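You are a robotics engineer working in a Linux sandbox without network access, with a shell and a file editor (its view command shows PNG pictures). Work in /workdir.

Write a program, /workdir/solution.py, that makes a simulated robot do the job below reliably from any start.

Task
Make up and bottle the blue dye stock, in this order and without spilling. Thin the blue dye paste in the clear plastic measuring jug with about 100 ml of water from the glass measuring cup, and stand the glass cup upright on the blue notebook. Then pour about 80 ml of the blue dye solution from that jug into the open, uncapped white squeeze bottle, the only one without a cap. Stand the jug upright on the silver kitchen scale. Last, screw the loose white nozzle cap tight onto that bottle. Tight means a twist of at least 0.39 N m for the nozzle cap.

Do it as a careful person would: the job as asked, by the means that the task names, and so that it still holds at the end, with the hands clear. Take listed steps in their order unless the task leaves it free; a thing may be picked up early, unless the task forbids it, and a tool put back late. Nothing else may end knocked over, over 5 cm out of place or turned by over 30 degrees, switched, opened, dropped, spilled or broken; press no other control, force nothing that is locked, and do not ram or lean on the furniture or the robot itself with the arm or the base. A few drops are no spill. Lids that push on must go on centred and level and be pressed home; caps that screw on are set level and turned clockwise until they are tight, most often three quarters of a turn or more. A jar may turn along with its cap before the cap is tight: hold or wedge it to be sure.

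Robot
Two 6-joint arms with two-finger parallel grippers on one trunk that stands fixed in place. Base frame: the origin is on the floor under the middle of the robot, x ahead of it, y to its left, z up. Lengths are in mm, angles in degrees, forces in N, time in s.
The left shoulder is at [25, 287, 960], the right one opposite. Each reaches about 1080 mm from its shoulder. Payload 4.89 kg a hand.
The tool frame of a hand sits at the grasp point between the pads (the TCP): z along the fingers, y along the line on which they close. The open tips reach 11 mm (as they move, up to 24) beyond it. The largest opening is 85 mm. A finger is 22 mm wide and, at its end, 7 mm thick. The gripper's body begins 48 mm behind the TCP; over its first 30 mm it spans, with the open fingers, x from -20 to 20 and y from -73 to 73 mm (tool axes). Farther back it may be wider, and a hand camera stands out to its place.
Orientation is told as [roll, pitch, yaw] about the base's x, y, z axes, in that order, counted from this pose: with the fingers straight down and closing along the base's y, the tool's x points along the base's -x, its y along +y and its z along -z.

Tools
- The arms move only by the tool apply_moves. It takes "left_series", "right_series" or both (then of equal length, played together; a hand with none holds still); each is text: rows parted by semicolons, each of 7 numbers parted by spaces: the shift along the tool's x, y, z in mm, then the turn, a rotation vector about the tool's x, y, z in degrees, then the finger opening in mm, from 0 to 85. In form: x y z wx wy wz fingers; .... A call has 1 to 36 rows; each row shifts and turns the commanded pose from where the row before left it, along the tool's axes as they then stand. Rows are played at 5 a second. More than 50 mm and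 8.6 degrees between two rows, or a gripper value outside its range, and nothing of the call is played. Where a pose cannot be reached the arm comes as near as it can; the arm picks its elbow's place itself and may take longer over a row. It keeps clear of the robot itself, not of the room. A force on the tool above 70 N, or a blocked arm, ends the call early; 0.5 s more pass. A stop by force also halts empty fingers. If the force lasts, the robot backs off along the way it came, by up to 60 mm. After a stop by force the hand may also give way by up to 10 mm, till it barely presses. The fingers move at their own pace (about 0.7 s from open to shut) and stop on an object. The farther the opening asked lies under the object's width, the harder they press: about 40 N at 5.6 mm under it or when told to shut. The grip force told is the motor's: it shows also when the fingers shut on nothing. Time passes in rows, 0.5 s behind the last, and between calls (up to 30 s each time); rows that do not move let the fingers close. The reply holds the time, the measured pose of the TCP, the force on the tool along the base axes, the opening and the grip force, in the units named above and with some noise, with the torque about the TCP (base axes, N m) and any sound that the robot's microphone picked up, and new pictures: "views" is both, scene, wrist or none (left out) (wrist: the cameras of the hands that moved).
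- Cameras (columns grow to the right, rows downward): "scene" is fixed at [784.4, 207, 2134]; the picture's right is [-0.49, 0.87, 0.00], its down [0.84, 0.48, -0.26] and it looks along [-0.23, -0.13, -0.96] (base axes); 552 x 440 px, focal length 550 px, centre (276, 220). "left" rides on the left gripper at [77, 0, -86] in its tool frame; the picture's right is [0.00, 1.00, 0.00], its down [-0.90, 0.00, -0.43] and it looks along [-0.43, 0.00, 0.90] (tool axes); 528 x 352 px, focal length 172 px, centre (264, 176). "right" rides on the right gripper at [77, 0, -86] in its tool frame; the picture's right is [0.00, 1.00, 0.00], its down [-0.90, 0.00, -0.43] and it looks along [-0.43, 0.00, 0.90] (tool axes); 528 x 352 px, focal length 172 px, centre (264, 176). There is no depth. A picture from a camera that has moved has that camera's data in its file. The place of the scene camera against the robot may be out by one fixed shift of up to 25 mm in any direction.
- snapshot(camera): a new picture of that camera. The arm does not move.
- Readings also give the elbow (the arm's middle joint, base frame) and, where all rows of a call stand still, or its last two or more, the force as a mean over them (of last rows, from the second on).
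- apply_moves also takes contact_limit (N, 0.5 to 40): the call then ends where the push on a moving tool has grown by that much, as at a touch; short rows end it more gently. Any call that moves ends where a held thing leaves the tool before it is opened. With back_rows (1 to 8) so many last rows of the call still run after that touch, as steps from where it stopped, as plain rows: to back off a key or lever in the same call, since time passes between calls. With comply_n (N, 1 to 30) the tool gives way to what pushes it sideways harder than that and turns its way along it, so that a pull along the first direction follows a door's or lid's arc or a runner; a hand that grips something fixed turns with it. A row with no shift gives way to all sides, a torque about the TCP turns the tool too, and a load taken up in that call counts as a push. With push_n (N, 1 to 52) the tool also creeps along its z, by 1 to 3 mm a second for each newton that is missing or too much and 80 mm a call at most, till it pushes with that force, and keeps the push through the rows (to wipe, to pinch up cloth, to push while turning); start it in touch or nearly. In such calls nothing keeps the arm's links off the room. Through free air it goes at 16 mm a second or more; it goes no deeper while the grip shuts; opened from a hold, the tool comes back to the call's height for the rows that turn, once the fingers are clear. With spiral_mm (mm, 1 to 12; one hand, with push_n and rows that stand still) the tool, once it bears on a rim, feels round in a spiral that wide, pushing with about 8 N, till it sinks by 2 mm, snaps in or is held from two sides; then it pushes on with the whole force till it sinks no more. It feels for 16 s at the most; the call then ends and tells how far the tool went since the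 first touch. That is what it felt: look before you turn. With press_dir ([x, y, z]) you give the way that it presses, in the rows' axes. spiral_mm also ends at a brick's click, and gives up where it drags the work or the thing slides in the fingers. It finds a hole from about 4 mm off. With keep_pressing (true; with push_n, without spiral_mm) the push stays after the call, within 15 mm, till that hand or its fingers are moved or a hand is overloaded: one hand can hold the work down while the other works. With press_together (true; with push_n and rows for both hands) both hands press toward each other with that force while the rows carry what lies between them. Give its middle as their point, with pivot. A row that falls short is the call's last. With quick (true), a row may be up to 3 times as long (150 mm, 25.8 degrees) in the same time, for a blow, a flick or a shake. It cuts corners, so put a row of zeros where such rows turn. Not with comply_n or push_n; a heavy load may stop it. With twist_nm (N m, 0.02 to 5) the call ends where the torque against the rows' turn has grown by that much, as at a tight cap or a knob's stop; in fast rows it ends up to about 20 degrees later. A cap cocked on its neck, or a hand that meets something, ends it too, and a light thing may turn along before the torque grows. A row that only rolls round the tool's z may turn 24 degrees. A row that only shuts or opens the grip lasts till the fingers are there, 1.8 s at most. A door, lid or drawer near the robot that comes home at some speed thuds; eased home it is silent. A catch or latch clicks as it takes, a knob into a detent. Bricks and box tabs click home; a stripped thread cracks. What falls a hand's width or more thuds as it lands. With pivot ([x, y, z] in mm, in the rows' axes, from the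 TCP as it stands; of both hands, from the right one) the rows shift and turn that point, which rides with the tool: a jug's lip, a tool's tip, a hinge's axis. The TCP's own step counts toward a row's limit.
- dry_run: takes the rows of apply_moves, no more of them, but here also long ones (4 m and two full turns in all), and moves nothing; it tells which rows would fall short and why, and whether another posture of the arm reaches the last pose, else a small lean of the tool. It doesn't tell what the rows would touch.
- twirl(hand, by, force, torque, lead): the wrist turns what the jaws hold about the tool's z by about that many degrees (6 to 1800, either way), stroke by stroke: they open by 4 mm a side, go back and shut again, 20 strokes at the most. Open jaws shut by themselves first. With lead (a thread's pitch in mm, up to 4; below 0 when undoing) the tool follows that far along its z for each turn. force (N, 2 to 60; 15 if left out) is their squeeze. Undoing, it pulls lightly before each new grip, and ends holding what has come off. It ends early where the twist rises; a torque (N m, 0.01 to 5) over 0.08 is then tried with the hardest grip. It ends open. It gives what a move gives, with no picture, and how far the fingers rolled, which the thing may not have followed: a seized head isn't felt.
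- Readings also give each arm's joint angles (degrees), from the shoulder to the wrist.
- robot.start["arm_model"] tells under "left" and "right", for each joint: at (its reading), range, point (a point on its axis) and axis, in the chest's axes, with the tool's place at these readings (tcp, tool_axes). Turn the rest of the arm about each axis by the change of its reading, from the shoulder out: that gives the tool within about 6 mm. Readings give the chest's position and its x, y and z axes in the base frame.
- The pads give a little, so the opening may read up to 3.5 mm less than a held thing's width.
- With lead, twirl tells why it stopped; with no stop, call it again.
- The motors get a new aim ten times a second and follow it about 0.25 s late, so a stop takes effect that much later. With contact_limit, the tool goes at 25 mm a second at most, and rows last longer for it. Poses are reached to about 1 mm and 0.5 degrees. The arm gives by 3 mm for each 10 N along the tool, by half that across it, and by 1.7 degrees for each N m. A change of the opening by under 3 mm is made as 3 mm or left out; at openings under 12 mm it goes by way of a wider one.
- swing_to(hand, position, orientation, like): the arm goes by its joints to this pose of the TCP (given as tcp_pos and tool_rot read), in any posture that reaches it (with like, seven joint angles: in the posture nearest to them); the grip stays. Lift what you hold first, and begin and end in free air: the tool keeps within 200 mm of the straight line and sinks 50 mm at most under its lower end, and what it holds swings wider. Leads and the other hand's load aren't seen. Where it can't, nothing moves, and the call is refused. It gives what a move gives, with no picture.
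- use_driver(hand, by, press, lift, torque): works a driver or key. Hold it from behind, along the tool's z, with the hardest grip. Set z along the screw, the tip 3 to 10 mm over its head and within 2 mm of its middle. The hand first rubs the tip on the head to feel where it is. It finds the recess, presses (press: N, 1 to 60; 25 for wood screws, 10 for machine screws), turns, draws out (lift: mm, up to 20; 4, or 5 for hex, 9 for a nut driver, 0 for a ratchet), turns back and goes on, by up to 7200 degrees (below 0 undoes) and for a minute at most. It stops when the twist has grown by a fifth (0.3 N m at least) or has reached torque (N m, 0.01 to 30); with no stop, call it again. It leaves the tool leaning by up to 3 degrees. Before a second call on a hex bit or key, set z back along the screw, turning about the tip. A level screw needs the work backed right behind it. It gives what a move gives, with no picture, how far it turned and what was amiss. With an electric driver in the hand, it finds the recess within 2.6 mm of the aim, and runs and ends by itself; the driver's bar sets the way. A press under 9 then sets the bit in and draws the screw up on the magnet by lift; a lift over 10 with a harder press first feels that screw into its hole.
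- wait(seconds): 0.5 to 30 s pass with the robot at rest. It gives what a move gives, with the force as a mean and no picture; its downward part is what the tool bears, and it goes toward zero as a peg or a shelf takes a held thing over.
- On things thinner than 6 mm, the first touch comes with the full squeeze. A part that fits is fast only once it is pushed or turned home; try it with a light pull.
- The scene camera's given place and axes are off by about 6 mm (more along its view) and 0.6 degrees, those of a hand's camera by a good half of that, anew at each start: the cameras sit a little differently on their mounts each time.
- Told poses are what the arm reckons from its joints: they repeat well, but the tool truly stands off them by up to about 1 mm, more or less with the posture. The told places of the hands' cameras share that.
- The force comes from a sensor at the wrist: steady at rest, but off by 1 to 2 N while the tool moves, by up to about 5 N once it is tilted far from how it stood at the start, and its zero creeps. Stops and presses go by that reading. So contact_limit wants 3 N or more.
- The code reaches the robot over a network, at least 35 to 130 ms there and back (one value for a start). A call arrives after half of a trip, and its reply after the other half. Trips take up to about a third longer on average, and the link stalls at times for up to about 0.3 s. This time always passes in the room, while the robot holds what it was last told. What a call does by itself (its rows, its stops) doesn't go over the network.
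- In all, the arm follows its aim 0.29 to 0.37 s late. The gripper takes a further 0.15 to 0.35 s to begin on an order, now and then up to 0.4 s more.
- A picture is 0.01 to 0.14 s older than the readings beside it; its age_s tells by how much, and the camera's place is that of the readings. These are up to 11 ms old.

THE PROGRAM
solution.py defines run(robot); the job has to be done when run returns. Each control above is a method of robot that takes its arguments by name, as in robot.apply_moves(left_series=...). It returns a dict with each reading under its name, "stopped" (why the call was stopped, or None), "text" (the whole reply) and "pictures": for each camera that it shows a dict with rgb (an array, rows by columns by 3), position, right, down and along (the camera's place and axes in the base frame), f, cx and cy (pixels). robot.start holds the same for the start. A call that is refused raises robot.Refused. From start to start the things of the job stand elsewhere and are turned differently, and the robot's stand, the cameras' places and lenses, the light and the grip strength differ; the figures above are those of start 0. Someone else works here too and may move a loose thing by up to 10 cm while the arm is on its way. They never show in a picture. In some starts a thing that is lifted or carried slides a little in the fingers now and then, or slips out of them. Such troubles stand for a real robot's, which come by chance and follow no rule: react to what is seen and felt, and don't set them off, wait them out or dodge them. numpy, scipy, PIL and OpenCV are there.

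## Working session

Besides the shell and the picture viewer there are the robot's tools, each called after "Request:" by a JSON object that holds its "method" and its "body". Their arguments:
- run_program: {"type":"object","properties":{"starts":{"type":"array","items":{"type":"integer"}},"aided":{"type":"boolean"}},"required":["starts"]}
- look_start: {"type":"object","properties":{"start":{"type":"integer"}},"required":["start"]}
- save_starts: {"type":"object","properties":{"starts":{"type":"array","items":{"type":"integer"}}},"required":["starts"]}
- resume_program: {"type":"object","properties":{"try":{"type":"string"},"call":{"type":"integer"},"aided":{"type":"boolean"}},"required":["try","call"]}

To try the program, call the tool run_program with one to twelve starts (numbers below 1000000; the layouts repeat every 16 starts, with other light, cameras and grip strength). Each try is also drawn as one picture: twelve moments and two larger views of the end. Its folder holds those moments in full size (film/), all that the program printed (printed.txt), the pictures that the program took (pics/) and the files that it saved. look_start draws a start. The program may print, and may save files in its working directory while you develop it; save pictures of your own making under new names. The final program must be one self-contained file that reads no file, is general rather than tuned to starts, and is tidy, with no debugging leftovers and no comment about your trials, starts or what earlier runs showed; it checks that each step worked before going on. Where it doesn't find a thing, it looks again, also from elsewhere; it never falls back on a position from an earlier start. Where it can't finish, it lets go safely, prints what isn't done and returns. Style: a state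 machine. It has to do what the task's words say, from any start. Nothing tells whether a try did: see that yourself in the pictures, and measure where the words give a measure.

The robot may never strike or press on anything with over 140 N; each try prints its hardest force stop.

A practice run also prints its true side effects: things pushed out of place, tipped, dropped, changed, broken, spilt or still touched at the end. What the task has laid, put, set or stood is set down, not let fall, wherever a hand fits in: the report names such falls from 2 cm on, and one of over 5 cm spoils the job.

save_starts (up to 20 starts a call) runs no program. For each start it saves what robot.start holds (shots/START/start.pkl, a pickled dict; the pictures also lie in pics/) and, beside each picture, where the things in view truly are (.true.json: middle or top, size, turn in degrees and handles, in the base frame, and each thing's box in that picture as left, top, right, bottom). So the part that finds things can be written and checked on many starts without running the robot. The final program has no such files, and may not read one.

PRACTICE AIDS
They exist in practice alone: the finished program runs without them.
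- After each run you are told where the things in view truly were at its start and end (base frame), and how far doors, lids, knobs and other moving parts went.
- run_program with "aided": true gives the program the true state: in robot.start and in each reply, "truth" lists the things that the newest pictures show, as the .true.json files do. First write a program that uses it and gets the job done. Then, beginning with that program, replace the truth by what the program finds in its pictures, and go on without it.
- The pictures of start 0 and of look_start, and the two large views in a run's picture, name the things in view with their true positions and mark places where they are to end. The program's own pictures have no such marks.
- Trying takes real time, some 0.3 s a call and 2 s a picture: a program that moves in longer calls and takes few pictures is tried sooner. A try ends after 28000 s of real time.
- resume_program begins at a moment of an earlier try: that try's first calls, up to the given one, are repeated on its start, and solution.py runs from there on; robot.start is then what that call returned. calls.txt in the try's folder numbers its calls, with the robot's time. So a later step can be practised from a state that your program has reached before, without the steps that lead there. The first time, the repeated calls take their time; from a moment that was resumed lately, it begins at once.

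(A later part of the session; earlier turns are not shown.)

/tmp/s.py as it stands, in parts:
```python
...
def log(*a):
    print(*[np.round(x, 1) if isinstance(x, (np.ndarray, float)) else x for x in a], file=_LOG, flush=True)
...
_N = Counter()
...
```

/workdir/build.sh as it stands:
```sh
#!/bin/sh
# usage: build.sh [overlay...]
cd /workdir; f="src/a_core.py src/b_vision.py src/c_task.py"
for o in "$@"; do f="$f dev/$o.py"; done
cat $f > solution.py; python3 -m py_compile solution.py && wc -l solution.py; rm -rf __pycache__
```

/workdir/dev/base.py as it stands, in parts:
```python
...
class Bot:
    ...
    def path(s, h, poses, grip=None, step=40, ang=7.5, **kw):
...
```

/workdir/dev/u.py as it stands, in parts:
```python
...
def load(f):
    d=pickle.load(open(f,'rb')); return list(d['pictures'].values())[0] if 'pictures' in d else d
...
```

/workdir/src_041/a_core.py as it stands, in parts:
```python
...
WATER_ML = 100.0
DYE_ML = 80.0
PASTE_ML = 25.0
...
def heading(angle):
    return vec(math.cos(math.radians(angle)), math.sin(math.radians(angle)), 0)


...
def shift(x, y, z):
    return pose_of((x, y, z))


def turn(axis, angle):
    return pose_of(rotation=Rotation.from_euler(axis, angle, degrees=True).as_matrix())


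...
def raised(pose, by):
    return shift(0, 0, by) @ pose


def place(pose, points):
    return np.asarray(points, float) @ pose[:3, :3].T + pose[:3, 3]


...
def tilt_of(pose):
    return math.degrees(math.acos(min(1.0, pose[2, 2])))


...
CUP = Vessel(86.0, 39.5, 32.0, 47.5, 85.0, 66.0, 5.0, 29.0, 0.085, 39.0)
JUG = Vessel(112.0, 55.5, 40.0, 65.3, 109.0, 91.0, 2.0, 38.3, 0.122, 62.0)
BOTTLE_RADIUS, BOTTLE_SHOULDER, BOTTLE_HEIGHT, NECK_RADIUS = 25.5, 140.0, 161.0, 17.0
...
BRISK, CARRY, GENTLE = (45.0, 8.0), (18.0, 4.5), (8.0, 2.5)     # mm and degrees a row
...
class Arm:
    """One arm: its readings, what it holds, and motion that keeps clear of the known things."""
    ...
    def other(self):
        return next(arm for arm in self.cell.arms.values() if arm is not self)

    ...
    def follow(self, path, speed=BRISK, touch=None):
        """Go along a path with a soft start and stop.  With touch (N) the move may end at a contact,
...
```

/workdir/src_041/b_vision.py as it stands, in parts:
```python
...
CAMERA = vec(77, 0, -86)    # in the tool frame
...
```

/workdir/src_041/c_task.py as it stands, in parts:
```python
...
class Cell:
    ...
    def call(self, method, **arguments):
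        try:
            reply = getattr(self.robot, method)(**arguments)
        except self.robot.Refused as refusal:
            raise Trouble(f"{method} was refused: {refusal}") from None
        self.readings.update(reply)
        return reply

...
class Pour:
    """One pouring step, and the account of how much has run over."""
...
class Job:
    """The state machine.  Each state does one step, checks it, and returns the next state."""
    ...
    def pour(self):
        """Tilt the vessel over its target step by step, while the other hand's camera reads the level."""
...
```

View /workdir/dev/a.png

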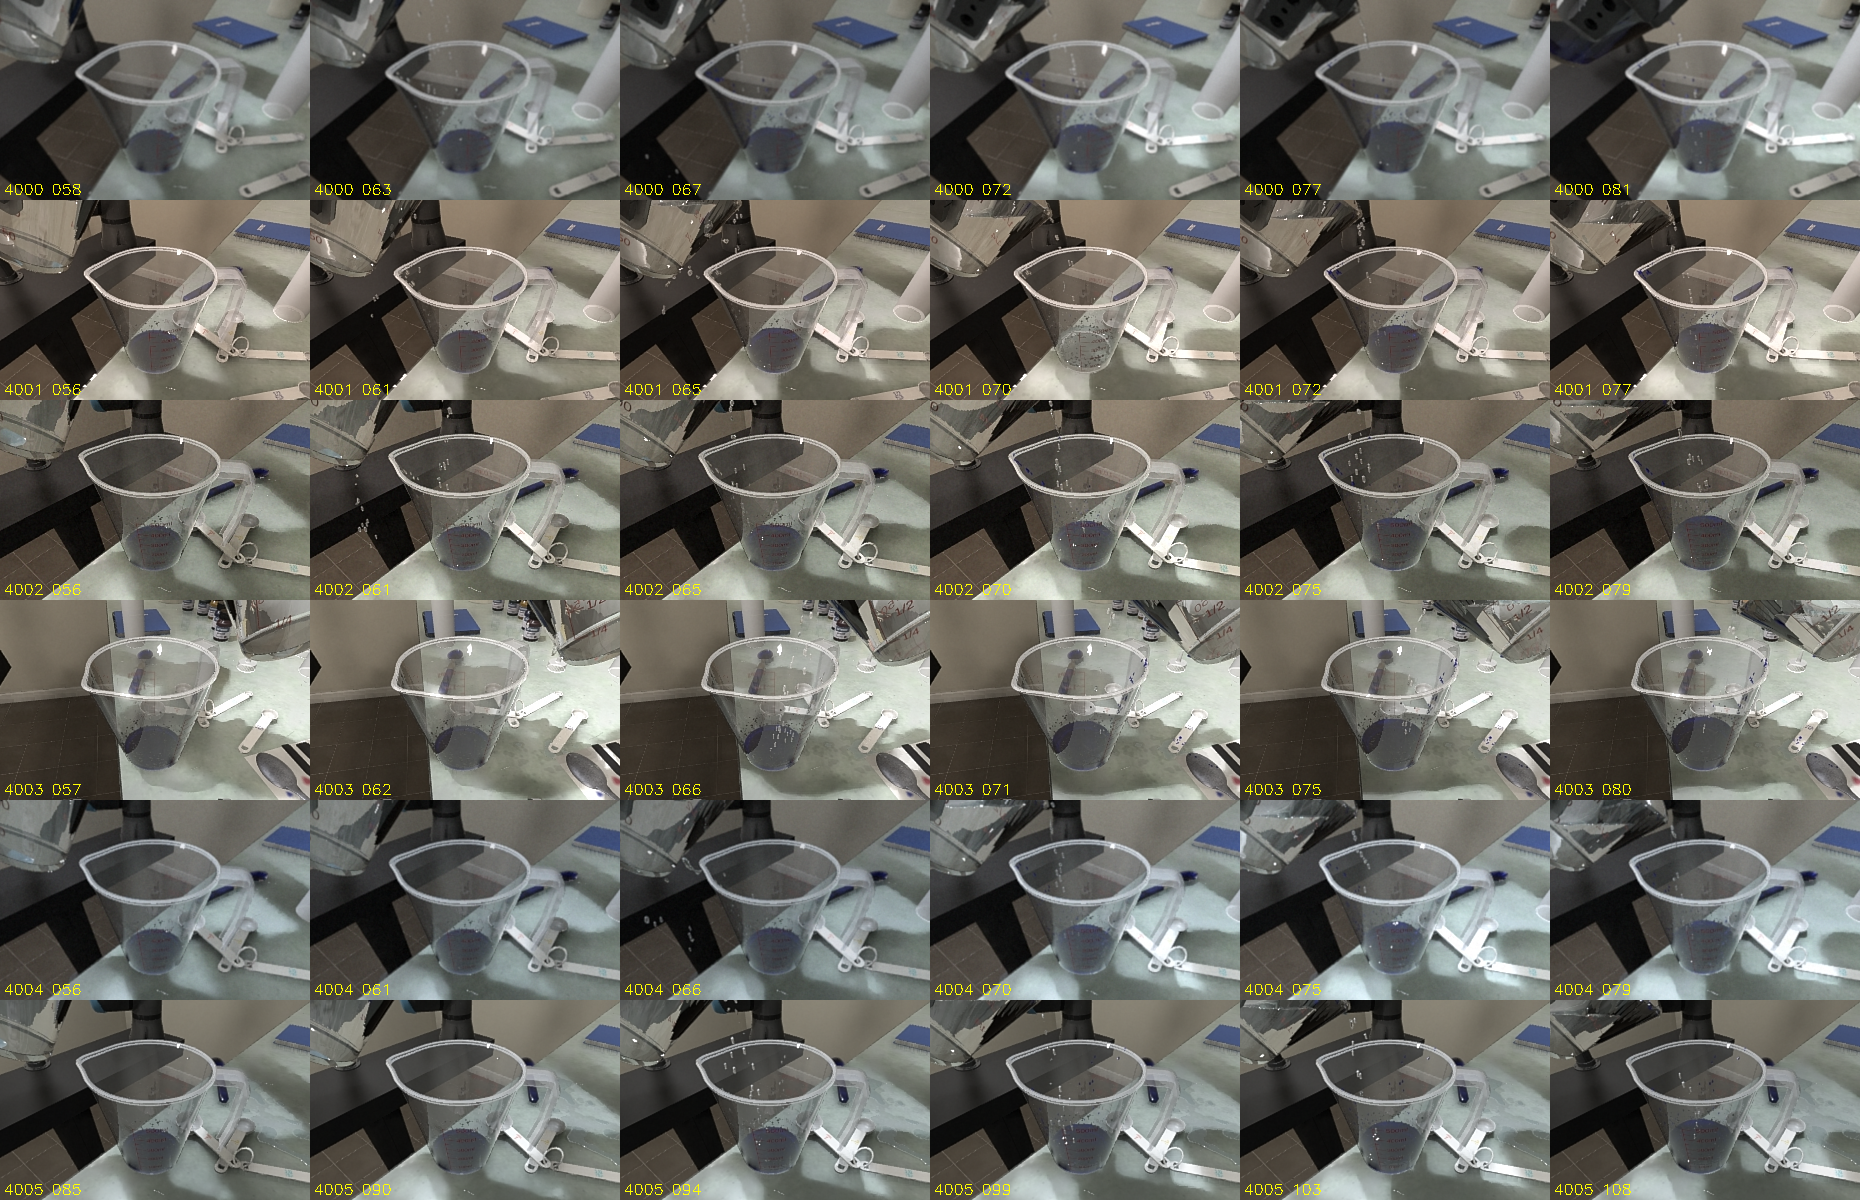

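View /workdir/dev/b.png

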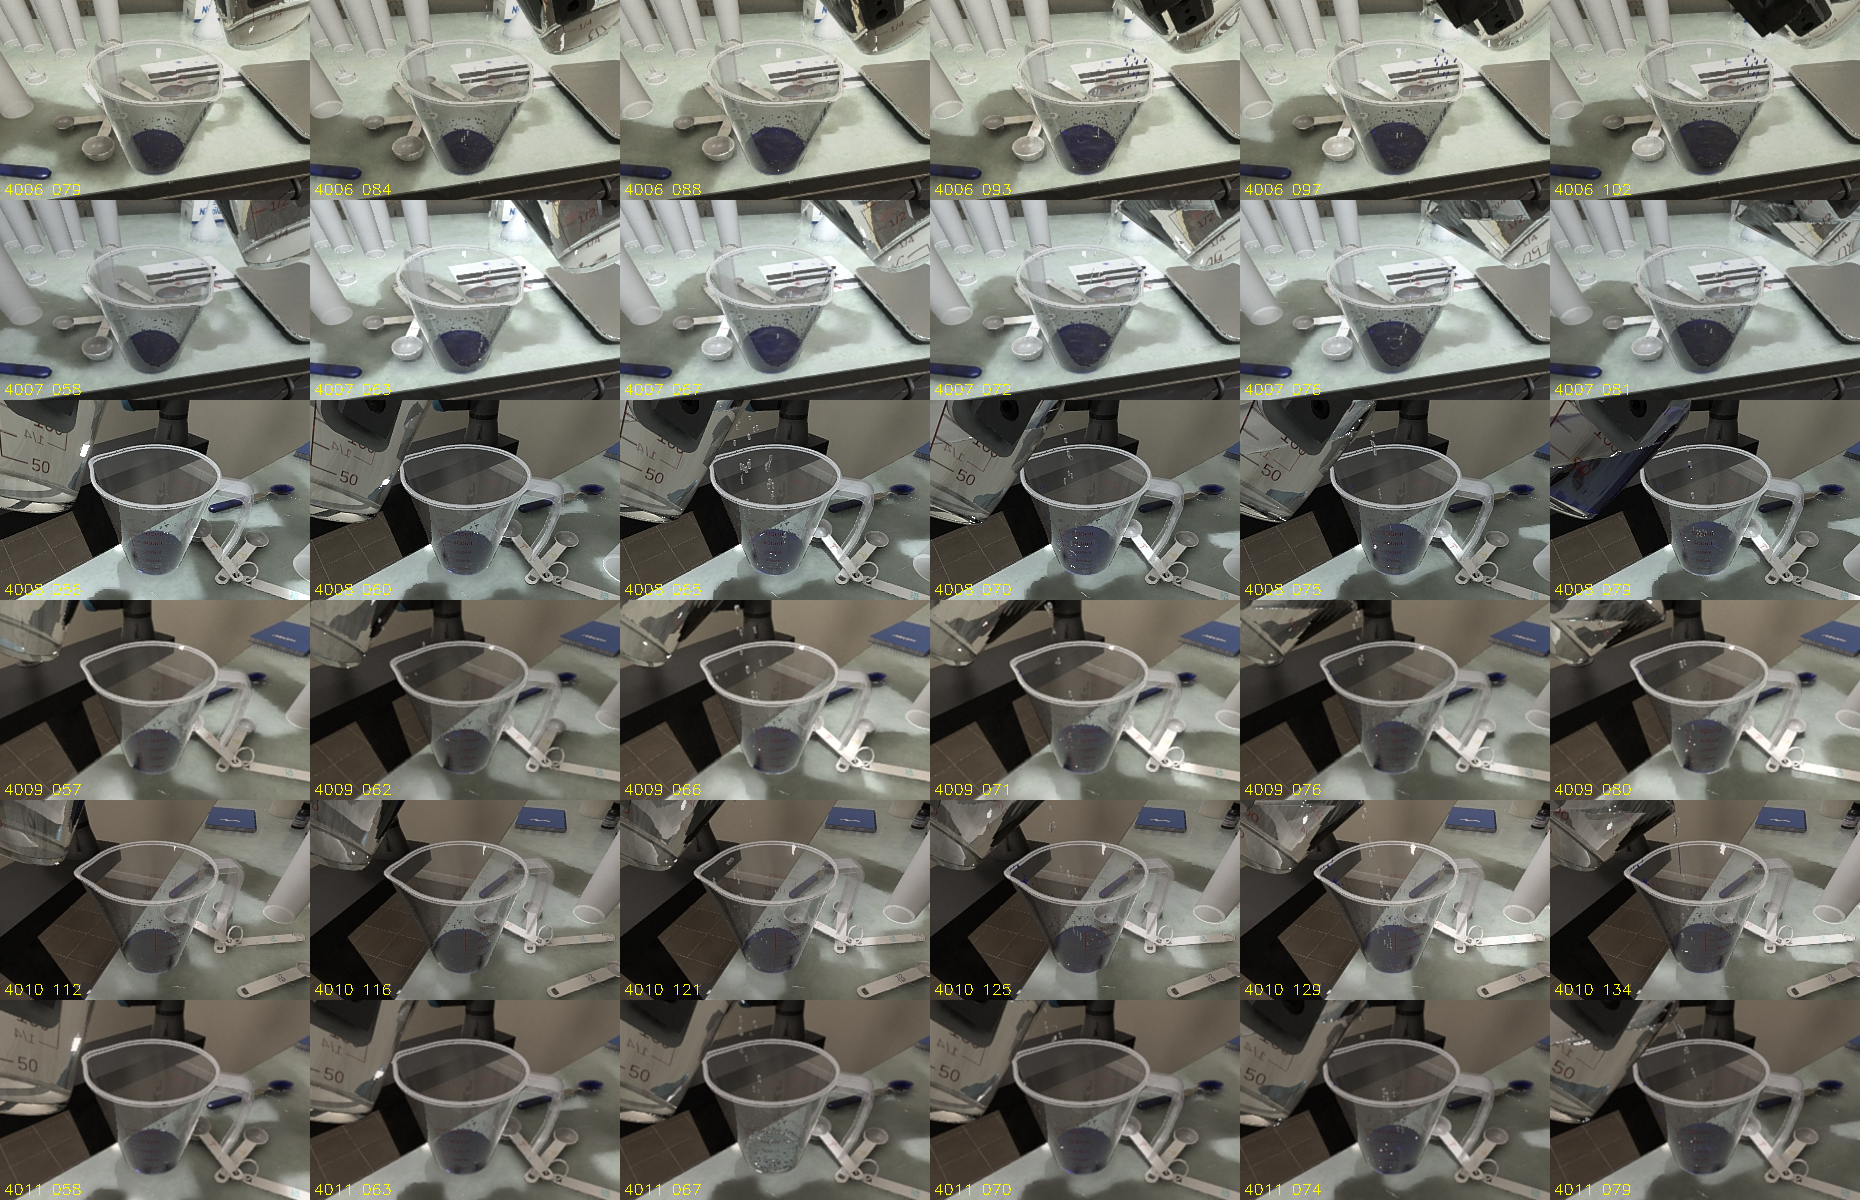

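View /workdir/dev/c.png

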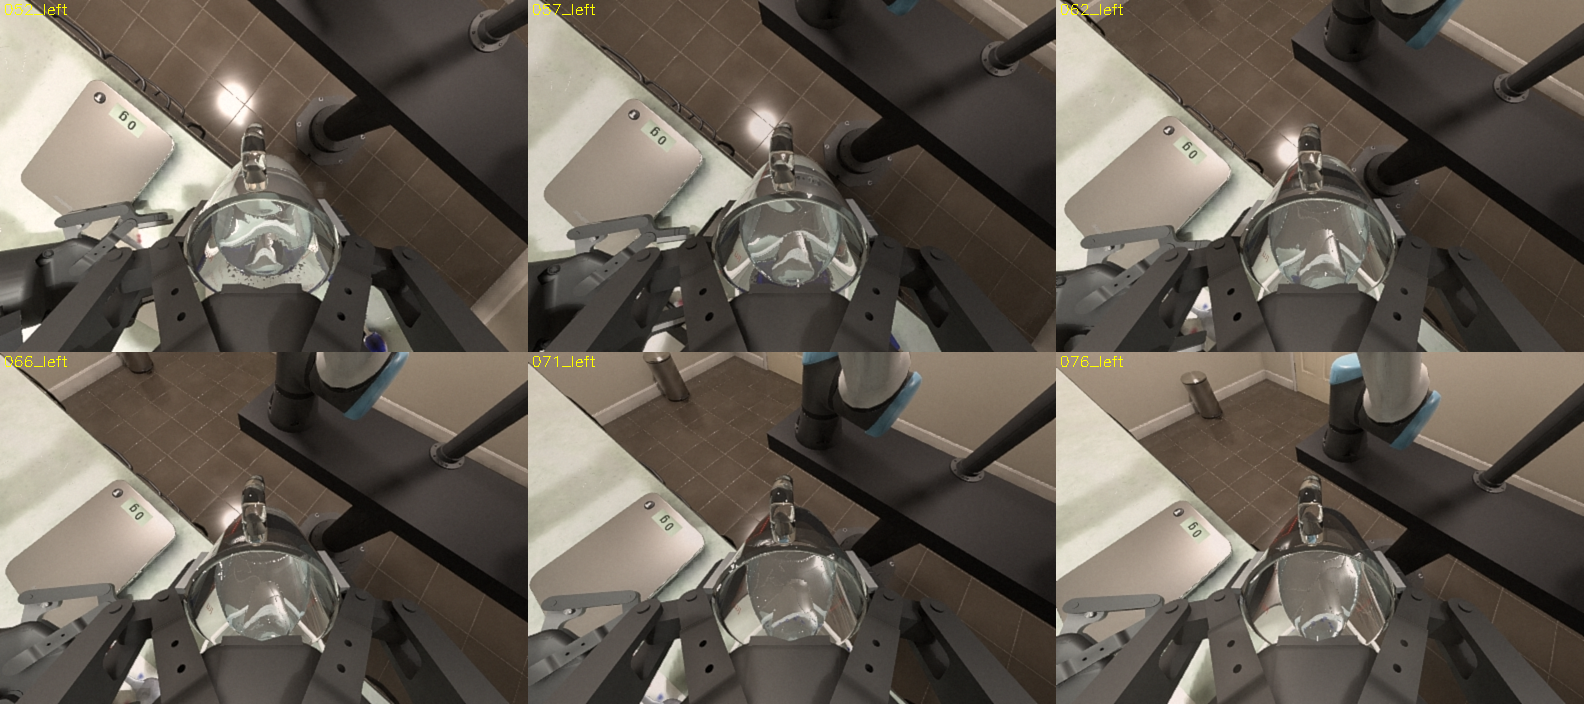

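```bash
cd /workdir && export OMP_NUM_THREADS=1 OPENBLAS_NUM_THREADS=1 && python3 - <<'E'
import sys; sys.path.insert(0,'/workdir/dev'); from ed import Ed
with Ed('src/c_task.py') as e:
    e('''    mouth: float        # the height of the lip's path, in the target's frame
    back: float         # how far the lip stays before the middle of the target's mouth
    edge: float         # the radius of that mouth
    tilts: tuple        # from a tilt at which nothing runs yet to one that empties the vessel
''','''    mouth: float        # the height that the vessel keeps to over the target's mouth, in the target's frame
    edge: float         # the radius of that mouth
    tilts: tuple        # from a tilt at which nothing runs yet to one that empties the vessel
    ahead: tuple        # at each of them, how far the lip reaches beyond the middle of the mouth
''')
    e('''    def pose(self, target, angle, tilt):
        """The vessel as it pours along a heading, its lip as low as the near edge of the mouth allows."""
        vessel = self.vessel
        lean = min(math.radians(tilt) + math.atan2(vessel.lip - vessel.foot, vessel.height), math.pi / 2)
        lip = place(target, (0, 0, self.mouth + (self.edge - self.back) / math.tan(lean))) - self.back * heading(angle)
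        return shift(*lip) @ turn("z", angle) @ turn("y", tilt) @ shift(-vessel.lip, 0, -vessel.lip_height)
''','''    def lip_at(self, tilt):
        """How far the lip is ahead at a tilt, and how high it has to be for the vessel's wall to clear the mouth."""
        wall, ahead = (self.vessel.lip - self.vessel.foot, self.vessel.height), np.interp(tilt, self.tilts, self.ahead)
        lean = min(math.radians(tilt) + math.atan2(*wall), math.pi / 2)
        return ahead, self.mouth + min((self.edge + ahead) / math.tan(lean), norm(wall) * math.cos(lean))

    def pose(self, target, angle, tilt):
        """The vessel as it pours along a heading."""
        ahead, height = self.lip_at(tilt)
        lip = place(target, (0, 0, height)) + ahead * heading(angle)
        return shift(*lip) @ turn("z", angle) @ turn("y", tilt) @ shift(-self.vessel.lip, 0, -self.vessel.lip_height)
''')
    e('''        self.water = Pour("cup", CUP, "jug", WATER_ML, mouth=JUG.height + 15, back=25, edge=JUG.lip + 4,
                          tilts=(22, 42, 62, 82), content=jug_content, sight=(45, (40, 33, 57), (220, 270, 320)),
                          base=PASTE_ML, stock=160, doubt=70)
        self.dye = Pour("jug", JUG, "bottle", DYE_ML, mouth=BOTTLE_HEIGHT + 6, back=6, edge=NECK_RADIUS,
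                        tilts=(48, 58, 68, 77), content=bottle_content, sight=(95, (15, 25, 35), (230, 280, 330)),
                        base=0, stock=PASTE_ML + WATER_ML, doubt=50)
''','''        # At low tilts some water creeps down the cup's outside and drips off its foot, so that is over the jug too.
        self.water = Pour("cup", CUP, "jug", WATER_ML, mouth=JUG.height + 12, edge=JUG.lip + 4,
                          tilts=(22, 46, 62, 82), ahead=(16, 27, 5, -20), content=jug_content,
                          sight=(45, (40, 33, 57), (220, 270, 320)), base=PASTE_ML, stock=160, doubt=70)
        self.dye = Pour("jug", JUG, "bottle", DYE_ML, mouth=BOTTLE_HEIGHT + 6, edge=NECK_RADIUS,
                        tilts=(48, 58, 68, 77), ahead=(-6, -6, -6, -6), content=bottle_content,
                        sight=(95, (15, 25, 35), (230, 280, 330)), base=0, stock=PASTE_ML + WATER_ML, doubt=50)
''')
    e('''        about, angle = arm.held_pose @ lip, tilt_of(arm.held_pose) - pour.tilts[0]
        if angle > 0:
            arm.follow(np.array([raised(about @ turn("y", -angle * t), 22 * t) @ inv(lip) @ arm.load.grasp
                                 for t in np.linspace(0, 1, 8)[1:]]), (10, 3.5))
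''','''        about, tilt = arm.held_pose @ lip, tilt_of(arm.held_pose)
        if tilt > pour.tilts[0]:
            way = [raised(about @ turn("y", then - tilt), pour.lip_at(then)[1] - pour.lip_at(tilt)[1] + spare)
                   for then, spare in np.linspace((tilt, 0), (pour.tilts[0], 17), 8)[1:]]
            arm.follow(np.array(way) @ inv(lip) @ arm.load.grasp, (10, 3.5))
''')
E
cat > dev/pourtest.py <<'E'


# ---- dev overlay: only the first pour, with pictures while it flows
_follow = Arm.follow
def _follow2(self, path, speed=BRISK, touch=None):
    if speed[0] == 4 and self.load and 31 < tilt_of(path[-1] @ inv(self.load.grasp)) < 58:
        # cut the soft stop, to see the stream at its strongest
        r = _follow(self, path, speed, touch)
        for k in range(2):
            shot = self.cell.call("snapshot", camera=self.other.hand)["pictures"][self.other.hand]
            _N['x'] += 1
            cv2.imwrite(f"flow_{_N['x']:02d}_{tilt_of(self.held_pose):.0f}.png", np.asarray(shot['rgb'])[:, :, ::-1])
            if k == 0: self.cell.call("wait", seconds=0.5)
        return r
    return _follow(self, path, speed, touch)
Arm.follow = _follow2
_choose = Job.choose
def _choose2(self):
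    if len(self.steps) == 4: return None
    return _choose(self)
Job.choose = _choose2
_tp = Job.take_post
def _tp2(self, watcher, pour, angle, stages):
    pour.sight = (90, (20, 26, 33), (200, 240, 290)); _tp(self, watcher, pour, angle, stages)
    log('  post', angle, place(watcher.pose, CAMERA) - self.things[pour.target][:3, 3])
if False: Job.take_post = _tp2
E
./build.sh logger pourtest; sed -n 1,200p dev/fake.py | head -120; nproc
```

```text
1782 solution.py
"""kinematic stand-in for the robot: tests planning only. usage: fake.py starts [seed for moved things]"""
import sys, os, pickle, json, copy, io, contextlib, time
import numpy as np
src=''.join(open('/workdir/'+f).read() for f in ('src/a_core.py','src/b_vision.py','src/c_task.py'))
exec(compile(src,'sol','exec'))
open('/tmp/sol_fake.py','w').write(src)
NAMES={'glass measuring cup':'cup','plastic measuring jug':'jug','notebook':'notebook','kitchen scale pan':'scale','squeeze bottle':'bottle'}
def layout(s):
    T={}
    for t in json.load(open(f'/workdir/shots/{s}/pics/000_scene.true.json'))['things']:
        n=NAMES.get(t['name'])
        if not n: continue
        if n=='scale': T[n]=standing(*t['top'][:2],0)
        else: T[n]=standing(*(np.array(t['centre'][:2])+{'cup':12.2,'jug':17.5}.get(n,0)*heading(t['yaw'])[:2]),t['yaw'])
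        if n=='jug': off=np.array(t['centre'][:2])-(565,-61)
    T['cap']=standing(*(off+(790,130))); O=[]
    for p in ((902,-31),(917,86),(907,269),(964,171),(978,62)): O+=bottle_posts(standing(*(off+p)),CAPPED_HEIGHT)
    for p in ((802,300),(826,377),(851,479),(829,525)): O.append(post(off+p,21,COUNTER+58))
    return T,O,off
def disturb(T,O,off,rng):
    R={'cup':50,'jug':58,'bottle':28,'cap':21,'notebook':105,'scale':110}
    n=rng.choice(['cup','jug','bottle','cap'])
    for _ in range(500):
        p=shift(*(rng.uniform(40,100)*heading(rng.uniform(0,360))))@T[n]@turn('z',rng.uniform(-30,30))
        if p[0,3]<off[0]+505+40: continue
        if all(apart(p,T[k])>R[n]+R[k] for k in T if k!=n) and all(norm(p[:2,3]-o[:2])>R[n]+o[2]+3 for o in O):
            T[n]=p; return n
class Fake:
    class Refused(Exception): pass
    def __init__(s,start):
        s.start=pickle.load(open(f'/workdir/shots/{start}/start.pkl','rb')); s.r={k:v for k,v in s.start.items() if k!='pictures'}; s.rows=0; s.calls=0; s.mingap=(99,None)
    def put(s,h,T):
        s.r[h+'_tcp_pos']=T[:3,3]; s.r[h+'_tool_rot']=Rotation.from_matrix((T@inv(DOWN))[:3,:3]).as_euler('xyz',degrees=True)
        s.r[h+'_joint angles']=np.insert(posture(h,T[None])[0][0],2,0)
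    def apply_moves(s,contact_limit=None,**kw):
        h='left' if 'left_series' in kw else 'right'; a=s.cell.arms[h]; T=a.pose; stopped=None
        rows=np.array([r.split() for r in kw[h+'_series'].split(';')],float); assert len(rows)<=36
        for r in rows:
            T=T@nudges(r[None,:6])[0]; s.rows+=1
            if slack(posture(h,T[None])[0])[0]<-3: print('   UNREACHABLE',h,T[:3,3].round(),posture(h,T[None])[0].round())
            if contact_limit and a.load:
                z=(T@inv(a.load.grasp))[2,3]
                if z<(900 if apart(T@inv(a.load.grasp),s.job.cell.origins[a.load.name])<3 else {'cup':913,'jug':918,'cap':1057}[a.load.name]): stopped='touch'; break
        s.calls+=1; s.put(h,T); o=rows[-1,6]
        s.r[h+'_grip_width']=49.7 if o==42 else o if o else a.load.width if a.load else {85:78.5,50:22.8,22:6,58:37.7}[a.spread]
        return dict(s.r,stopped=stopped)
    def snapshot(s,camera): return dict(pictures=s.start['pictures'],stopped=None)
    def wait(s,seconds): return dict(s.r,stopped=None)
    def twirl(s,**kw):
        s.tw=getattr(s,'tw',0)+1; return dict(s.r,**{'fingers rolled':10 if s.tw>3 else 140},stopped='the twist at the wrist rose to the torque asked for' if s.tw>3 else None)
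def attempt(start,seed=None,verbose=False):
    T,O,off=layout(start); moved=disturb(T,O,off,np.random.default_rng(seed*16+start)) if seed is not None else None
    def survey(self,views):
        for a in self.arms.values(): self.overview(a,OVERVIEWS[0]+(OVERVIEWS[1] if start==0 else []))
        self.things.update(T); self.capped=[standing(*(off+p)) for p in ((902,-31),(917,86),(907,269),(964,171))]
    Cell.survey=survey; Cell.spot=lambda self,name,pictures,reach=0,margin=0: None if not pictures or (os.environ.get('BLIND') and name in os.environ['BLIND'] and not reach and sys._getframe(1).f_code.co_name=='inspect') else (reach and print('<%s %d>'%(name,len(pictures)),end=''),self.things[name])[1]; Cell.regauge=lambda self,arm: True
    G=globals(); G['true_mount']=lambda v: NOMINAL_MOUNT; G['slipped']=lambda p,n,t,g: (g,1)
    r=Fake(start); job=Job(r); r.cell=job.cell; r.job=job; job.water.content=lambda p,t: 27+max(0,165-holds(CUP,max(1,tilt_of(job.cell.holder('cup').held_pose)))); job.dye.content=lambda p,t: max(0,127-holds(JUG,max(1,tilt_of(job.cell.holder('jug').held_pose)))); t=time.process_time()
    if os.path.exists('/workdir/dev/fake_hooks.py'): exec(open('/workdir/dev/fake_hooks.py').read(),globals(),dict(job=job,r=r))
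    take=job.take
    def take2(arm,load): print('[',arm.hand[0],load.name,[i for i,(c,l) in enumerate(LOADS[load.name]) if l is load][0],end=']'); take(arm,load)
    job.take=take2
    out=io.StringIO()
    with contextlib.redirect_stdout(out): job.run()
    print(start,seed,moved,moved and T[moved][:2,3].round(),'rows',r.rows,'calls',r.calls,'cpu',round(time.process_time()-t,1),out.getvalue().strip().replace('\n',' | ')[:400],flush=True)
if __name__=='__main__':
    for seed in (eval(sys.argv[2]) if len(sys.argv)>2 else [None]):
        for s in eval(sys.argv[1]): attempt(s,seed)
1
```

Request:
{"method": "run_program", "body": {"starts": [4002,4004,4003], "aided": true}}

```text
start 4002: the program ran to its end; ended at 0 s after 0 calls; force stops 0; side effects: none; picture: runs/043_start4002/film.png
truly, at the start (base frame, mm): glass measuring cup middle [661.0, 261.0, 943.0], turned 89.0 degrees; plastic measuring jug middle [565.0, -111.0, 956.0], turned -149.0 degrees; notebook middle [630.0, 430.0, 906.0], turned -90.0 degrees; squeeze bottle middle [740.0, 165.0, 981.0], turned -88.0 degrees; kitchen scale pan top [648.0, -410.0, 918.0], turned -90.0 degrees; ringed tablespoon measure middle [598.0, -56.0, 905.0], turned 166.0 degrees
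truly, at the end (base frame, mm): glass measuring cup middle [661.0, 261.0, 943.0], turned 89.0 degrees; plastic measuring jug middle [565.0, -111.0, 956.0], turned -149.0 degrees; notebook middle [630.0, 430.0, 906.0], turned -90.0 degrees; squeeze bottle middle [740.0, 165.0, 981.0], turned -88.0 degrees; kitchen scale pan top [648.0, -410.0, 918.0], turned -90.0 degrees; ringed tablespoon measure middle [598.0, -56.0, 905.0], turned 166.0 degrees
CRASH

start 4004: the program ran to its end; ended at 0 s after 0 calls; force stops 0; side effects: none; picture: runs/043_start4004/film.png
truly, at the start (base frame, mm): glass measuring cup middle [698.0, 277.0, 943.0], turned 104.0 degrees; plastic measuring jug middle [615.0, -111.0, 956.0], turned -149.0 degrees; notebook middle [680.0, 430.0, 906.0], turned -90.0 degrees; squeeze bottle middle [749.0, 115.0, 981.0], turned -25.0 degrees; kitchen scale pan top [698.0, -410.0, 918.0], turned -90.0 degrees; blue-handled spoon middle [612.0, 105.0, 906.0], turned 73.0 degrees
truly, at the end (base frame, mm): glass measuring cup middle [698.0, 277.0, 943.0], turned 104.0 degrees; plastic measuring jug middle [615.0, -111.0, 956.0], turned -149.0 degrees; notebook middle [680.0, 430.0, 906.0], turned -90.0 degrees; squeeze bottle middle [749.0, 115.0, 981.0], turned -25.0 degrees; kitchen scale pan top [698.0, -410.0, 918.0], turned -90.0 degrees; blue-handled spoon middle [612.0, 105.0, 906.0], turned 73.0 degrees
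CRASH

start 4003: the program ran to its end; ended at 0 s after 0 calls; force stops 0; side effects: none; picture: runs/043_start4003/film.png
truly, at the start (base frame, mm): glass measuring cup middle [781.0, 150.0, 943.0], turned 99.0 degrees; plastic measuring jug middle [665.0, -161.0, 956.0], turned -149.0 degrees; notebook middle [696.0, 361.0, 906.0], turned 0.0 degrees; squeeze bottle middle [668.0, 205.0, 981.0], turned -137.0 degrees; kitchen scale pan top [748.0, -460.0, 918.0], turned -90.0 degrees
truly, at the end (base frame, mm): glass measuring cup middle [781.0, 150.0, 943.0], turned 99.0 degrees; plastic measuring jug middle [665.0, -161.0, 956.0], turned -149.0 degrees; notebook middle [696.0, 361.0, 906.0], turned 0.0 degrees; squeeze bottle middle [668.0, 205.0, 981.0], turned -137.0 degrees; kitchen scale pan top [748.0, -460.0, 918.0], turned -90.0 degrees
CRASH
```

```bash
cd /workdir && tail -12 runs/043_start4002/log.txt; sed -n 90,140p dev/logger.py
```

```text
    return _choose(self)
  File "solution.py", line 1755, in choose
    r = _choose(self); _dump(self, r.__name__); return r
  File "solution.py", line 1755, in choose
    r = _choose(self); _dump(self, r.__name__); return r
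  File "solution.py", line 1755, in choose
    r = _choose(self); _dump(self, r.__name__); return r
  [Previous line repeated 990 more times]
RecursionError: maximum recursion depth exceeded

PRINT CRASH
end cpu 0.5 calls 0 pics 0
    log('  take', arm.hand, load.name, [i for i, (c, l) in enumerate(LOADS[load.name]) if l is load]); _take(self, arm, load)
def _stand2(self, arm, centre):
    _stand(self, arm, centre)
    if 'jug' in self.things and apart(self.things['jug'], self.things['scale']) < 60:
        self.cell.call('wait', seconds=1); r = self.cell.call('snapshot', camera='scene'); pickle.dump(dict(shot=r['pictures']['scene'], scale=self.things['scale']), open('scale.pkl', 'wb'))
def print(*a, **k):
    _print(*a, **k)
    if 'file' not in k: log('PRINT', *a)
Pour.account, Job.take, Job.set_down = _account2, _take2, _stand2

_search, _sightings, _slipped, _choose = Cell.search, sightings, slipped, Job.choose
_S = []
def sightings(*a, **k):
    _S[:] = _sightings(*a, **k); return list(_S)
def _search2(self, name, pictures, spots, belief=None, margin=0.0):
    _S[:] = []; r = _search(self, name, pictures, spots, belief, margin); err = ''
    if r is not None and name in TRUTH.seen:
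        T = TRUTH.pose(name); err = np.r_[(r - T)[:2, 3], wrap(yaw_of(r) - yaw_of(T)) * bool(LOOKS[name].yaws)]
    log('  see', _N['pic'], '/'.join(_state()[:-1]), name, 'NONE' if r is None else '', ' '.join('%.2f' % s for s, p in _S), 'err', err, '' if name in TRUTH.fresh else 'stale')
    return r
def slipped(picture, name, tool, grasp):
    g, s = _slipped(picture, name, tool, grasp)
    if g is not grasp or s < 0.4 or name == 'cap': log('  gauge', _N['pic'], name, '%.2f' % s, step_between(grasp, g))
    return g, s
def _dump(job, tag):
    c = job.cell
    S = dict(steps=len(job.steps), pours=[(p.base, p.stock, p.poured) for p in (job.water, job.dye)], turner=job.turner and job.turner.hand, v=2, truth=TRUTH.seen,
             cell={k: getattr(c, k) for k in ('things', 'origins', 'capped', 'mounts')}, arms={h: (a.order, a.spread, a.load and tuple(a.load)) for h, a in c.arms.items()})
    pickle.dump(S, open(f"state_{_N['call']:03d}_{tag}.pk", 'wb'))
def _restore(job, path):
    S = pickle.load(open(path, 'rb')); c = job.cell; job.steps = job.steps[len(job.steps) - max(1, S['steps'] - ('v' not in S)):]; TRUTH.seen.update(S['truth']); TRUTH.__dict__.pop('off', 0)
    TRUTH.off = np.array(S['cell']['origins'].get('jug', S['cell']['things'].get('jug'))[:2, 3]) - (550, -70)
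    for p, v in zip((job.water, job.dye), S['pours']): p.base, p.stock, p.poured = v
    for k, v in S['cell'].items(): setattr(c, k, v)
    for h, (o, s, l) in S['arms'].items(): a = c.arms[h]; a.order, a.spread, a.load = o, s, l and Load(*l); c.finger_views[h] = [None] * 8
    job.things = c.things; job.turner = S['turner'] and c.arms[S['turner']]; _N['call'] = int(path.split('state_')[1][:3]); c.call('wait', seconds=0.5)
def choose(self):
    r = _choose(self); _dump(self, r.__name__); return r
Cell.search, Job.choose = _search2, choose
```

```bash
cd /workdir && sed -i 's/_choose/_chooseP/g' dev/pourtest.py && ./build.sh logger pourtest
```

```text
1782 solution.py
```

Request:
{"method": "run_program", "body": {"starts": [4002,4004,4003], "aided": true}}

```text
start 4002: the program ran to its end; ended at 176 s after 95 calls; force stops 0; side effects: glass cup is still touched; picture: runs/044_start4002/film.png
truly, at the start (base frame, mm): glass measuring cup middle [661.0, 261.0, 943.0], turned 89.0 degrees; plastic measuring jug middle [565.0, -111.0, 956.0], turned -149.0 degrees; notebook middle [630.0, 430.0, 906.0], turned -90.0 degrees; squeeze bottle middle [740.0, 165.0, 981.0], turned -88.0 degrees; kitchen scale pan top [648.0, -410.0, 918.0], turned -90.0 degrees; ringed tablespoon measure middle [598.0, -56.0, 905.0], turned 166.0 degrees
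truly, at the end (base frame, mm): glass measuring cup middle [501.0, -162.0, 1119.0], turned 39.0 degrees; plastic measuring jug middle [565.0, -111.0, 956.0], turned -149.0 degrees; notebook middle [630.0, 430.0, 906.0], turned -90.0 degrees; squeeze bottle middle [740.0, 165.0, 981.0], turned -88.0 degrees; kitchen scale pan top [648.0, -410.0, 918.0], turned -90.0 degrees; ringed tablespoon measure middle [598.0, -56.0, 905.0], turned 166.0 degrees; teaspoon measure middle [632.0, -35.0, 902.0], turned 97.0 degrees; tarnished spoon middle [707.0, -247.0, 905.0], turned 98.0 degrees; half-teaspoon measure middle [711.0, -113.0, 902.0], turned 40.0 degrees; eighth-teaspoon measure middle [703.0, -40.0, 903.0], turned to 0.0 degrees (shut -70.0, open 70.0); blue-handled spoon middle [562.0, 105.0, 906.0], turned 73.0 degrees; narrow powder spatula middle [741.0, -220.0, 904.0], turned -87.0 degrees; kitchen scale tare button middle [544.0, -465.0, 919.0], slid to -0.0 (shut 0.0, open 2.0); paper towel middle [757.0, -240.0, 900.0], its own corners [[669.0, -156.0, 900.0], [696.0, -344.0, 900.0], [845.0, -323.0, 900.0], [818.0, -135.0, 900.0]], 100% lying open; wide powder spatula middle [768.0, -226.0, 904.0], turned -85.0 degrees; kitchen scale middle [630.0, -410.0, 909.0], turned -90.0 degrees
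truly, parts that move: upper box flap turns from -30 (shut) to 168 (open) degrees: 0 at the start, 0 to 0 on the way, 0 at the end; near side box flap turns from -178 (shut) to 20 (open) degrees: 0 at the start, 0 to 0 on the way, 0 at the end; kitchen scale tare button slides from 0 (shut) to 2 (open) mm: -0 at the start, -0 to -0 on the way, -0 at the end; spoon ring turns from -40 (shut) to 40 (open) degrees: -0 at the start, -0.4 to -0 on the way, -0.4 at the end; eighth-teaspoon measure turns from -70 (shut) to 70 (open) degrees: -0 at the start, -0 to -0 on the way, 0 at the end

start 4004: the program ran to its end; ended at 160 s after 86 calls; force stops 0; side effects: glass cup is still touched; picture: runs/044_start4004/film.png
truly, at the start (base frame, mm): glass measuring cup middle [698.0, 277.0, 943.0], turned 104.0 degrees; plastic measuring jug middle [615.0, -111.0, 956.0], turned -149.0 degrees; notebook middle [680.0, 430.0, 906.0], turned -90.0 degrees; squeeze bottle middle [749.0, 115.0, 981.0], turned -25.0 degrees; kitchen scale pan top [698.0, -410.0, 918.0], turned -90.0 degrees; blue-handled spoon middle [612.0, 105.0, 906.0], turned 73.0 degrees
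truly, at the end (base frame, mm): glass measuring cup middle [551.0, -160.0, 1111.0], turned 39.0 degrees; plastic measuring jug middle [615.0, -111.0, 956.0], turned -149.0 degrees; notebook middle [680.0, 430.0, 906.0], turned -90.0 degrees; squeeze bottle middle [749.0, 115.0, 981.0], turned -25.0 degrees; kitchen scale pan top [698.0, -410.0, 918.0], turned -90.0 degrees; ringed tablespoon measure middle [648.0, -56.0, 905.0], turned 166.0 degrees; teaspoon measure middle [682.0, -35.0, 902.0], turned 97.0 degrees; tarnished spoon middle [757.0, -247.0, 905.0], turned 98.0 degrees; half-teaspoon measure middle [761.0, -113.0, 902.0], turned 40.0 degrees; eighth-teaspoon measure middle [753.0, -40.0, 903.0], turned to -0.0 degrees (shut -70.0, open 70.0); blue-handled spoon middle [612.0, 105.0, 906.0], turned 73.0 degrees; narrow powder spatula middle [791.0, -220.0, 904.0], turned -87.0 degrees; paper towel middle [807.0, -240.0, 900.0], its own corners [[719.0, -156.0, 900.0], [746.0, -345.0, 900.0], [895.0, -323.0, 900.0], [868.0, -135.0, 900.0]], 100% lying open; wide powder spatula middle [818.0, -226.0, 904.0], turned -85.0 degrees; kitchen scale middle [680.0, -410.0, 909.0], turned -90.0 degrees; kitchen scale tare button middle [594.0, -465.0, 919.0], slid to -0.0 (shut 0.0, open 2.0)
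truly, parts that move: upper box flap turns from -30 (shut) to 168 (open) degrees: 0 at the start, 0 to 0 on the way, 0 at the end; kitchen scale tare button slides from 0 (shut) to 2 (open) mm: -0 at the start, -0 to -0 on the way, -0 at the end; eighth-teaspoon measure turns from -70 (shut) to 70 (open) degrees: -0 at the start, -0 to -0 on the way, -0 at the end; spoon ring turns from -40 (shut) to 40 (open) degrees: -0 at the start, -0 to -0 on the way, -0 at the end; near side box flap turns from -178 (shut) to 20 (open) degrees: 0 at the start, 0 to 0 on the way, 0 at the end

start 4003: the program ran to its end; ended at 163 s after 88 calls; force stops 0; side effects: glass cup is still touched; picture: runs/044_start4003/film.png
truly, at the start (base frame, mm): glass measuring cup middle [781.0, 150.0, 943.0], turned 99.0 degrees; plastic measuring jug middle [665.0, -161.0, 956.0], turned -149.0 degrees; notebook middle [696.0, 361.0, 906.0], turned 0.0 degrees; squeeze bottle middle [668.0, 205.0, 981.0], turned -137.0 degrees; kitchen scale pan top [748.0, -460.0, 918.0], turned -90.0 degrees
truly, at the end (base frame, mm): glass measuring cup middle [710.0, -159.0, 1114.0], turned -170.0 degrees; plastic measuring jug middle [665.0, -161.0, 956.0], turned -149.0 degrees; notebook middle [696.0, 361.0, 906.0], turned 0.0 degrees; squeeze bottle middle [668.0, 205.0, 981.0], turned -137.0 degrees; kitchen scale pan top [748.0, -460.0, 918.0], turned -90.0 degrees; ringed tablespoon measure middle [698.0, -106.0, 905.0], turned 166.0 degrees; teaspoon measure middle [732.0, -85.0, 902.0], turned 97.0 degrees; half-teaspoon measure middle [811.0, -163.0, 902.0], turned 40.0 degrees; eighth-teaspoon measure middle [803.0, -90.0, 903.0], turned to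 -0.0 degrees (shut -70.0, open 70.0); tarnished spoon middle [807.0, -297.0, 905.0], turned 98.0 degrees; narrow powder spatula middle [841.0, -270.0, 904.0], turned -87.0 degrees; blue-handled spoon middle [662.0, 55.0, 906.0], turned 73.0 degrees; paper towel middle [857.0, -290.0, 900.0], its own corners [[769.0, -206.0, 900.0], [796.0, -395.0, 900.0], [945.0, -373.0, 900.0], [918.0, -185.0, 900.0]], 100% lying open; wide powder spatula middle [868.0, -276.0, 904.0], turned -85.0 degrees; nozzle tip cover middle [1002.0, -131.0, 1080.0], turned -168.0 degrees; nozzle cap middle [1002.0, -131.0, 1068.0], turned -168.0 degrees
truly, parts that move: upper box flap turns from -30 (shut) to 168 (open) degrees: 0 at the start, 0 to 0 on the way, 0 at the end; far side box flap turns from -20 (shut) to 185 (open) degrees: -0 at the start, -0 to -0 on the way, -0 at the end; near side box flap turns from -178 (shut) to 20 (open) degrees: 0 at the start, 0 to 0 on the way, 0 at the end; kitchen scale tare button slides from 0 (shut) to 2 (open) mm: -0 at the start, -0 to -0 on the way, -0 at the end; eighth-teaspoon measure turns from -70 (shut) to 70 (open) degrees: -0 at the start, -0 to -0 on the way, -0 at the end; spoon ring turns from -40 (shut) to 40 (open) degrees: -0 at the start, -0 to -0 on the way, -0 at the end
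```

```bash
cd /workdir && python3 - <<'E'
import cv2,glob,numpy as np
for s,out in (('4002','a'),('4004','b'),('4003','c')):
    fs=sorted(glob.glob(f'/workdir/runs/044_start{s}/flow_*.png'))[:8]; ims=[]
    for f in fs:
        im=cv2.resize(cv2.imread(f)[0:190,140:390],None,fx=1.9,fy=1.9,interpolation=cv2.INTER_CUBIC)
        cv2.putText(im,s+f.split('/')[-1][4:-4],(3,350),0,0.6,(0,255,255),1); ims.append(im)
    while len(ims)<8: ims.append(ims[0]*0)
    cv2.imwrite(f'dev/{out}.png',np.vstack([np.hstack(ims[0::2]),np.hstack(ims[1::2])]))
E
for s in 4002 4004 4003; do echo == $s; grep -E "pour jug|base|HELD|MOVED|PRINT|take|plan|see.*confirm|call .*:" runs/044_start$s/log.txt | cut -c1-170; done
```

```text
== 4002
  take left cup [8]
  see 9 fetch/take/confirm cup  0.45 0.30 err [-0.5  1.2  0.3] 
  see 12 pour/confirm jug  0.69 0.64 err [ 0.1 -1.2  0.3] 
  HELD call 38 cup err [ 3.4  0.5  1.2 -2.9] tilt 18.9 z 1055.3 w 78.1 F [-0.7  0.4 -4.6] [np.float64(-0.05), np.float64(-0.12), np.float64(0.03)]
  HELD call 39 cup err [ 3.   0.3 10.3 -9.2] tilt 25.2 z 1047.8 w 78.1 F [-0.7  0.4 -4.6] [np.float64(-0.05), np.float64(-0.12), np.float64(0.03)]
  see 16 pour/confirm jug  0.69 0.69 err [ 1.5 -1.6 -2.6] 
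  base 27.3
  pour jug tilt 30.0 seen 0.0 poured 0.0 stock 160.0
  pour jug tilt 38.0 seen 0.0 poured 0.0 stock 160.0
  pour jug tilt 44.0 seen 1.2 poured 1.7 stock 150.2
  pour jug tilt 49.2 seen 2.4 poured 3.6 stock 127.2
  pour jug tilt 53.7 seen 22.1 poured 23.9 stock 104.6
  HELD call 76 cup err [ 3.1 -0.2  6.8 -7.5] tilt 56.5 z 1051.0 w 78.1 F [-0.4  0.  -5. ] [np.float64(-0.07), np.float64(-0.03), np.float64(-0.01)]
  pour jug tilt 56.6 seen 56.4 poured 56.2 stock 89.8
  pour jug tilt 61.2 seen 77.3 poured 77.7 stock 68.3
  pour jug tilt 64.8 seen 92.1 poured 93.0 stock 53.0
  pour jug tilt 66.1 seen 98.8 poured 97.9 stock 48.1
== 4004
  take left cup [8]
  see 9 fetch/take/confirm cup  0.44 0.29 err [-1.9  1.   3.4] 
  HELD call 28 cup err [ 1.9 -0.8 -1.8  0.6] tilt 0.4 z 969.8 w 78.0 F [ 0.2  0.1 -3.7] [np.float64(0.0), np.float64(0.03), np.float64(0.0)]
  see 12 pour/confirm jug  0.73 0.69 err [ 0.4 -0.8 -1.4] 
  see 16 pour/confirm jug  0.74 0.70 err [-0.1 -1.5 -3.2] 
  base 26.1
  pour jug tilt 30.0 seen 1.2 poured 0.0 stock 160.0
  pour jug tilt 38.0 seen -1.2 poured 0.0 stock 160.0
  HELD call 53 cup err [ 1.6 -1.1  0.6  0. ] tilt 44.0 z 1047.3 w 78.0 F [-0.2 -1.3 -2.2] [np.float64(0.27), np.float64(-0.21), np.float64(-0.03)]
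  pour jug tilt 44.0 seen 17.1 poured 16.8 stock 150.2
  pour jug tilt 49.2 seen 43.4 poured 42.1 stock 127.2
  pour jug tilt 53.7 seen 70.6 poured 67.0 stock 104.6
  pour jug tilt 58.0 seen 87.9 poured 88.7 stock 83.0
  pour jug tilt 59.7 seen 94.6 poured 95.5 stock 75.0
  pour jug tilt 60.4 seen 98.7 poured 98.7 stock 71.8
== 4003
  take left cup [10]
  see 9 fetch/take/confirm cup  0.48 0.27 err [ 0.1  1.5 -1.6] 
  see 12 pour/confirm jug  0.66 0.08 err [ 0.6 -1.3 -1. ] 
  see 16 pour/confirm jug  0.65 0.27 err [ 1.3  0.4 -6. ] 
  base 37.1
  pour jug tilt 29.9 seen 1.2 poured 0.0 stock 160.0
  pour jug tilt 37.9 seen 11.1 poured 10.0 stock 173.3
  pour jug tilt 43.9 seen 40.2 poured 37.6 stock 150.4
  pour jug tilt 49.1 seen 63.6 poured 61.8 stock 127.4
  pour jug tilt 53.5 seen 85.0 poured 84.9 stock 105.5
  pour jug tilt 55.6 seen 93.2 poured 94.3 stock 94.9
  pour jug tilt 56.4 seen 98.7 poured 98.3 stock 90.8
```

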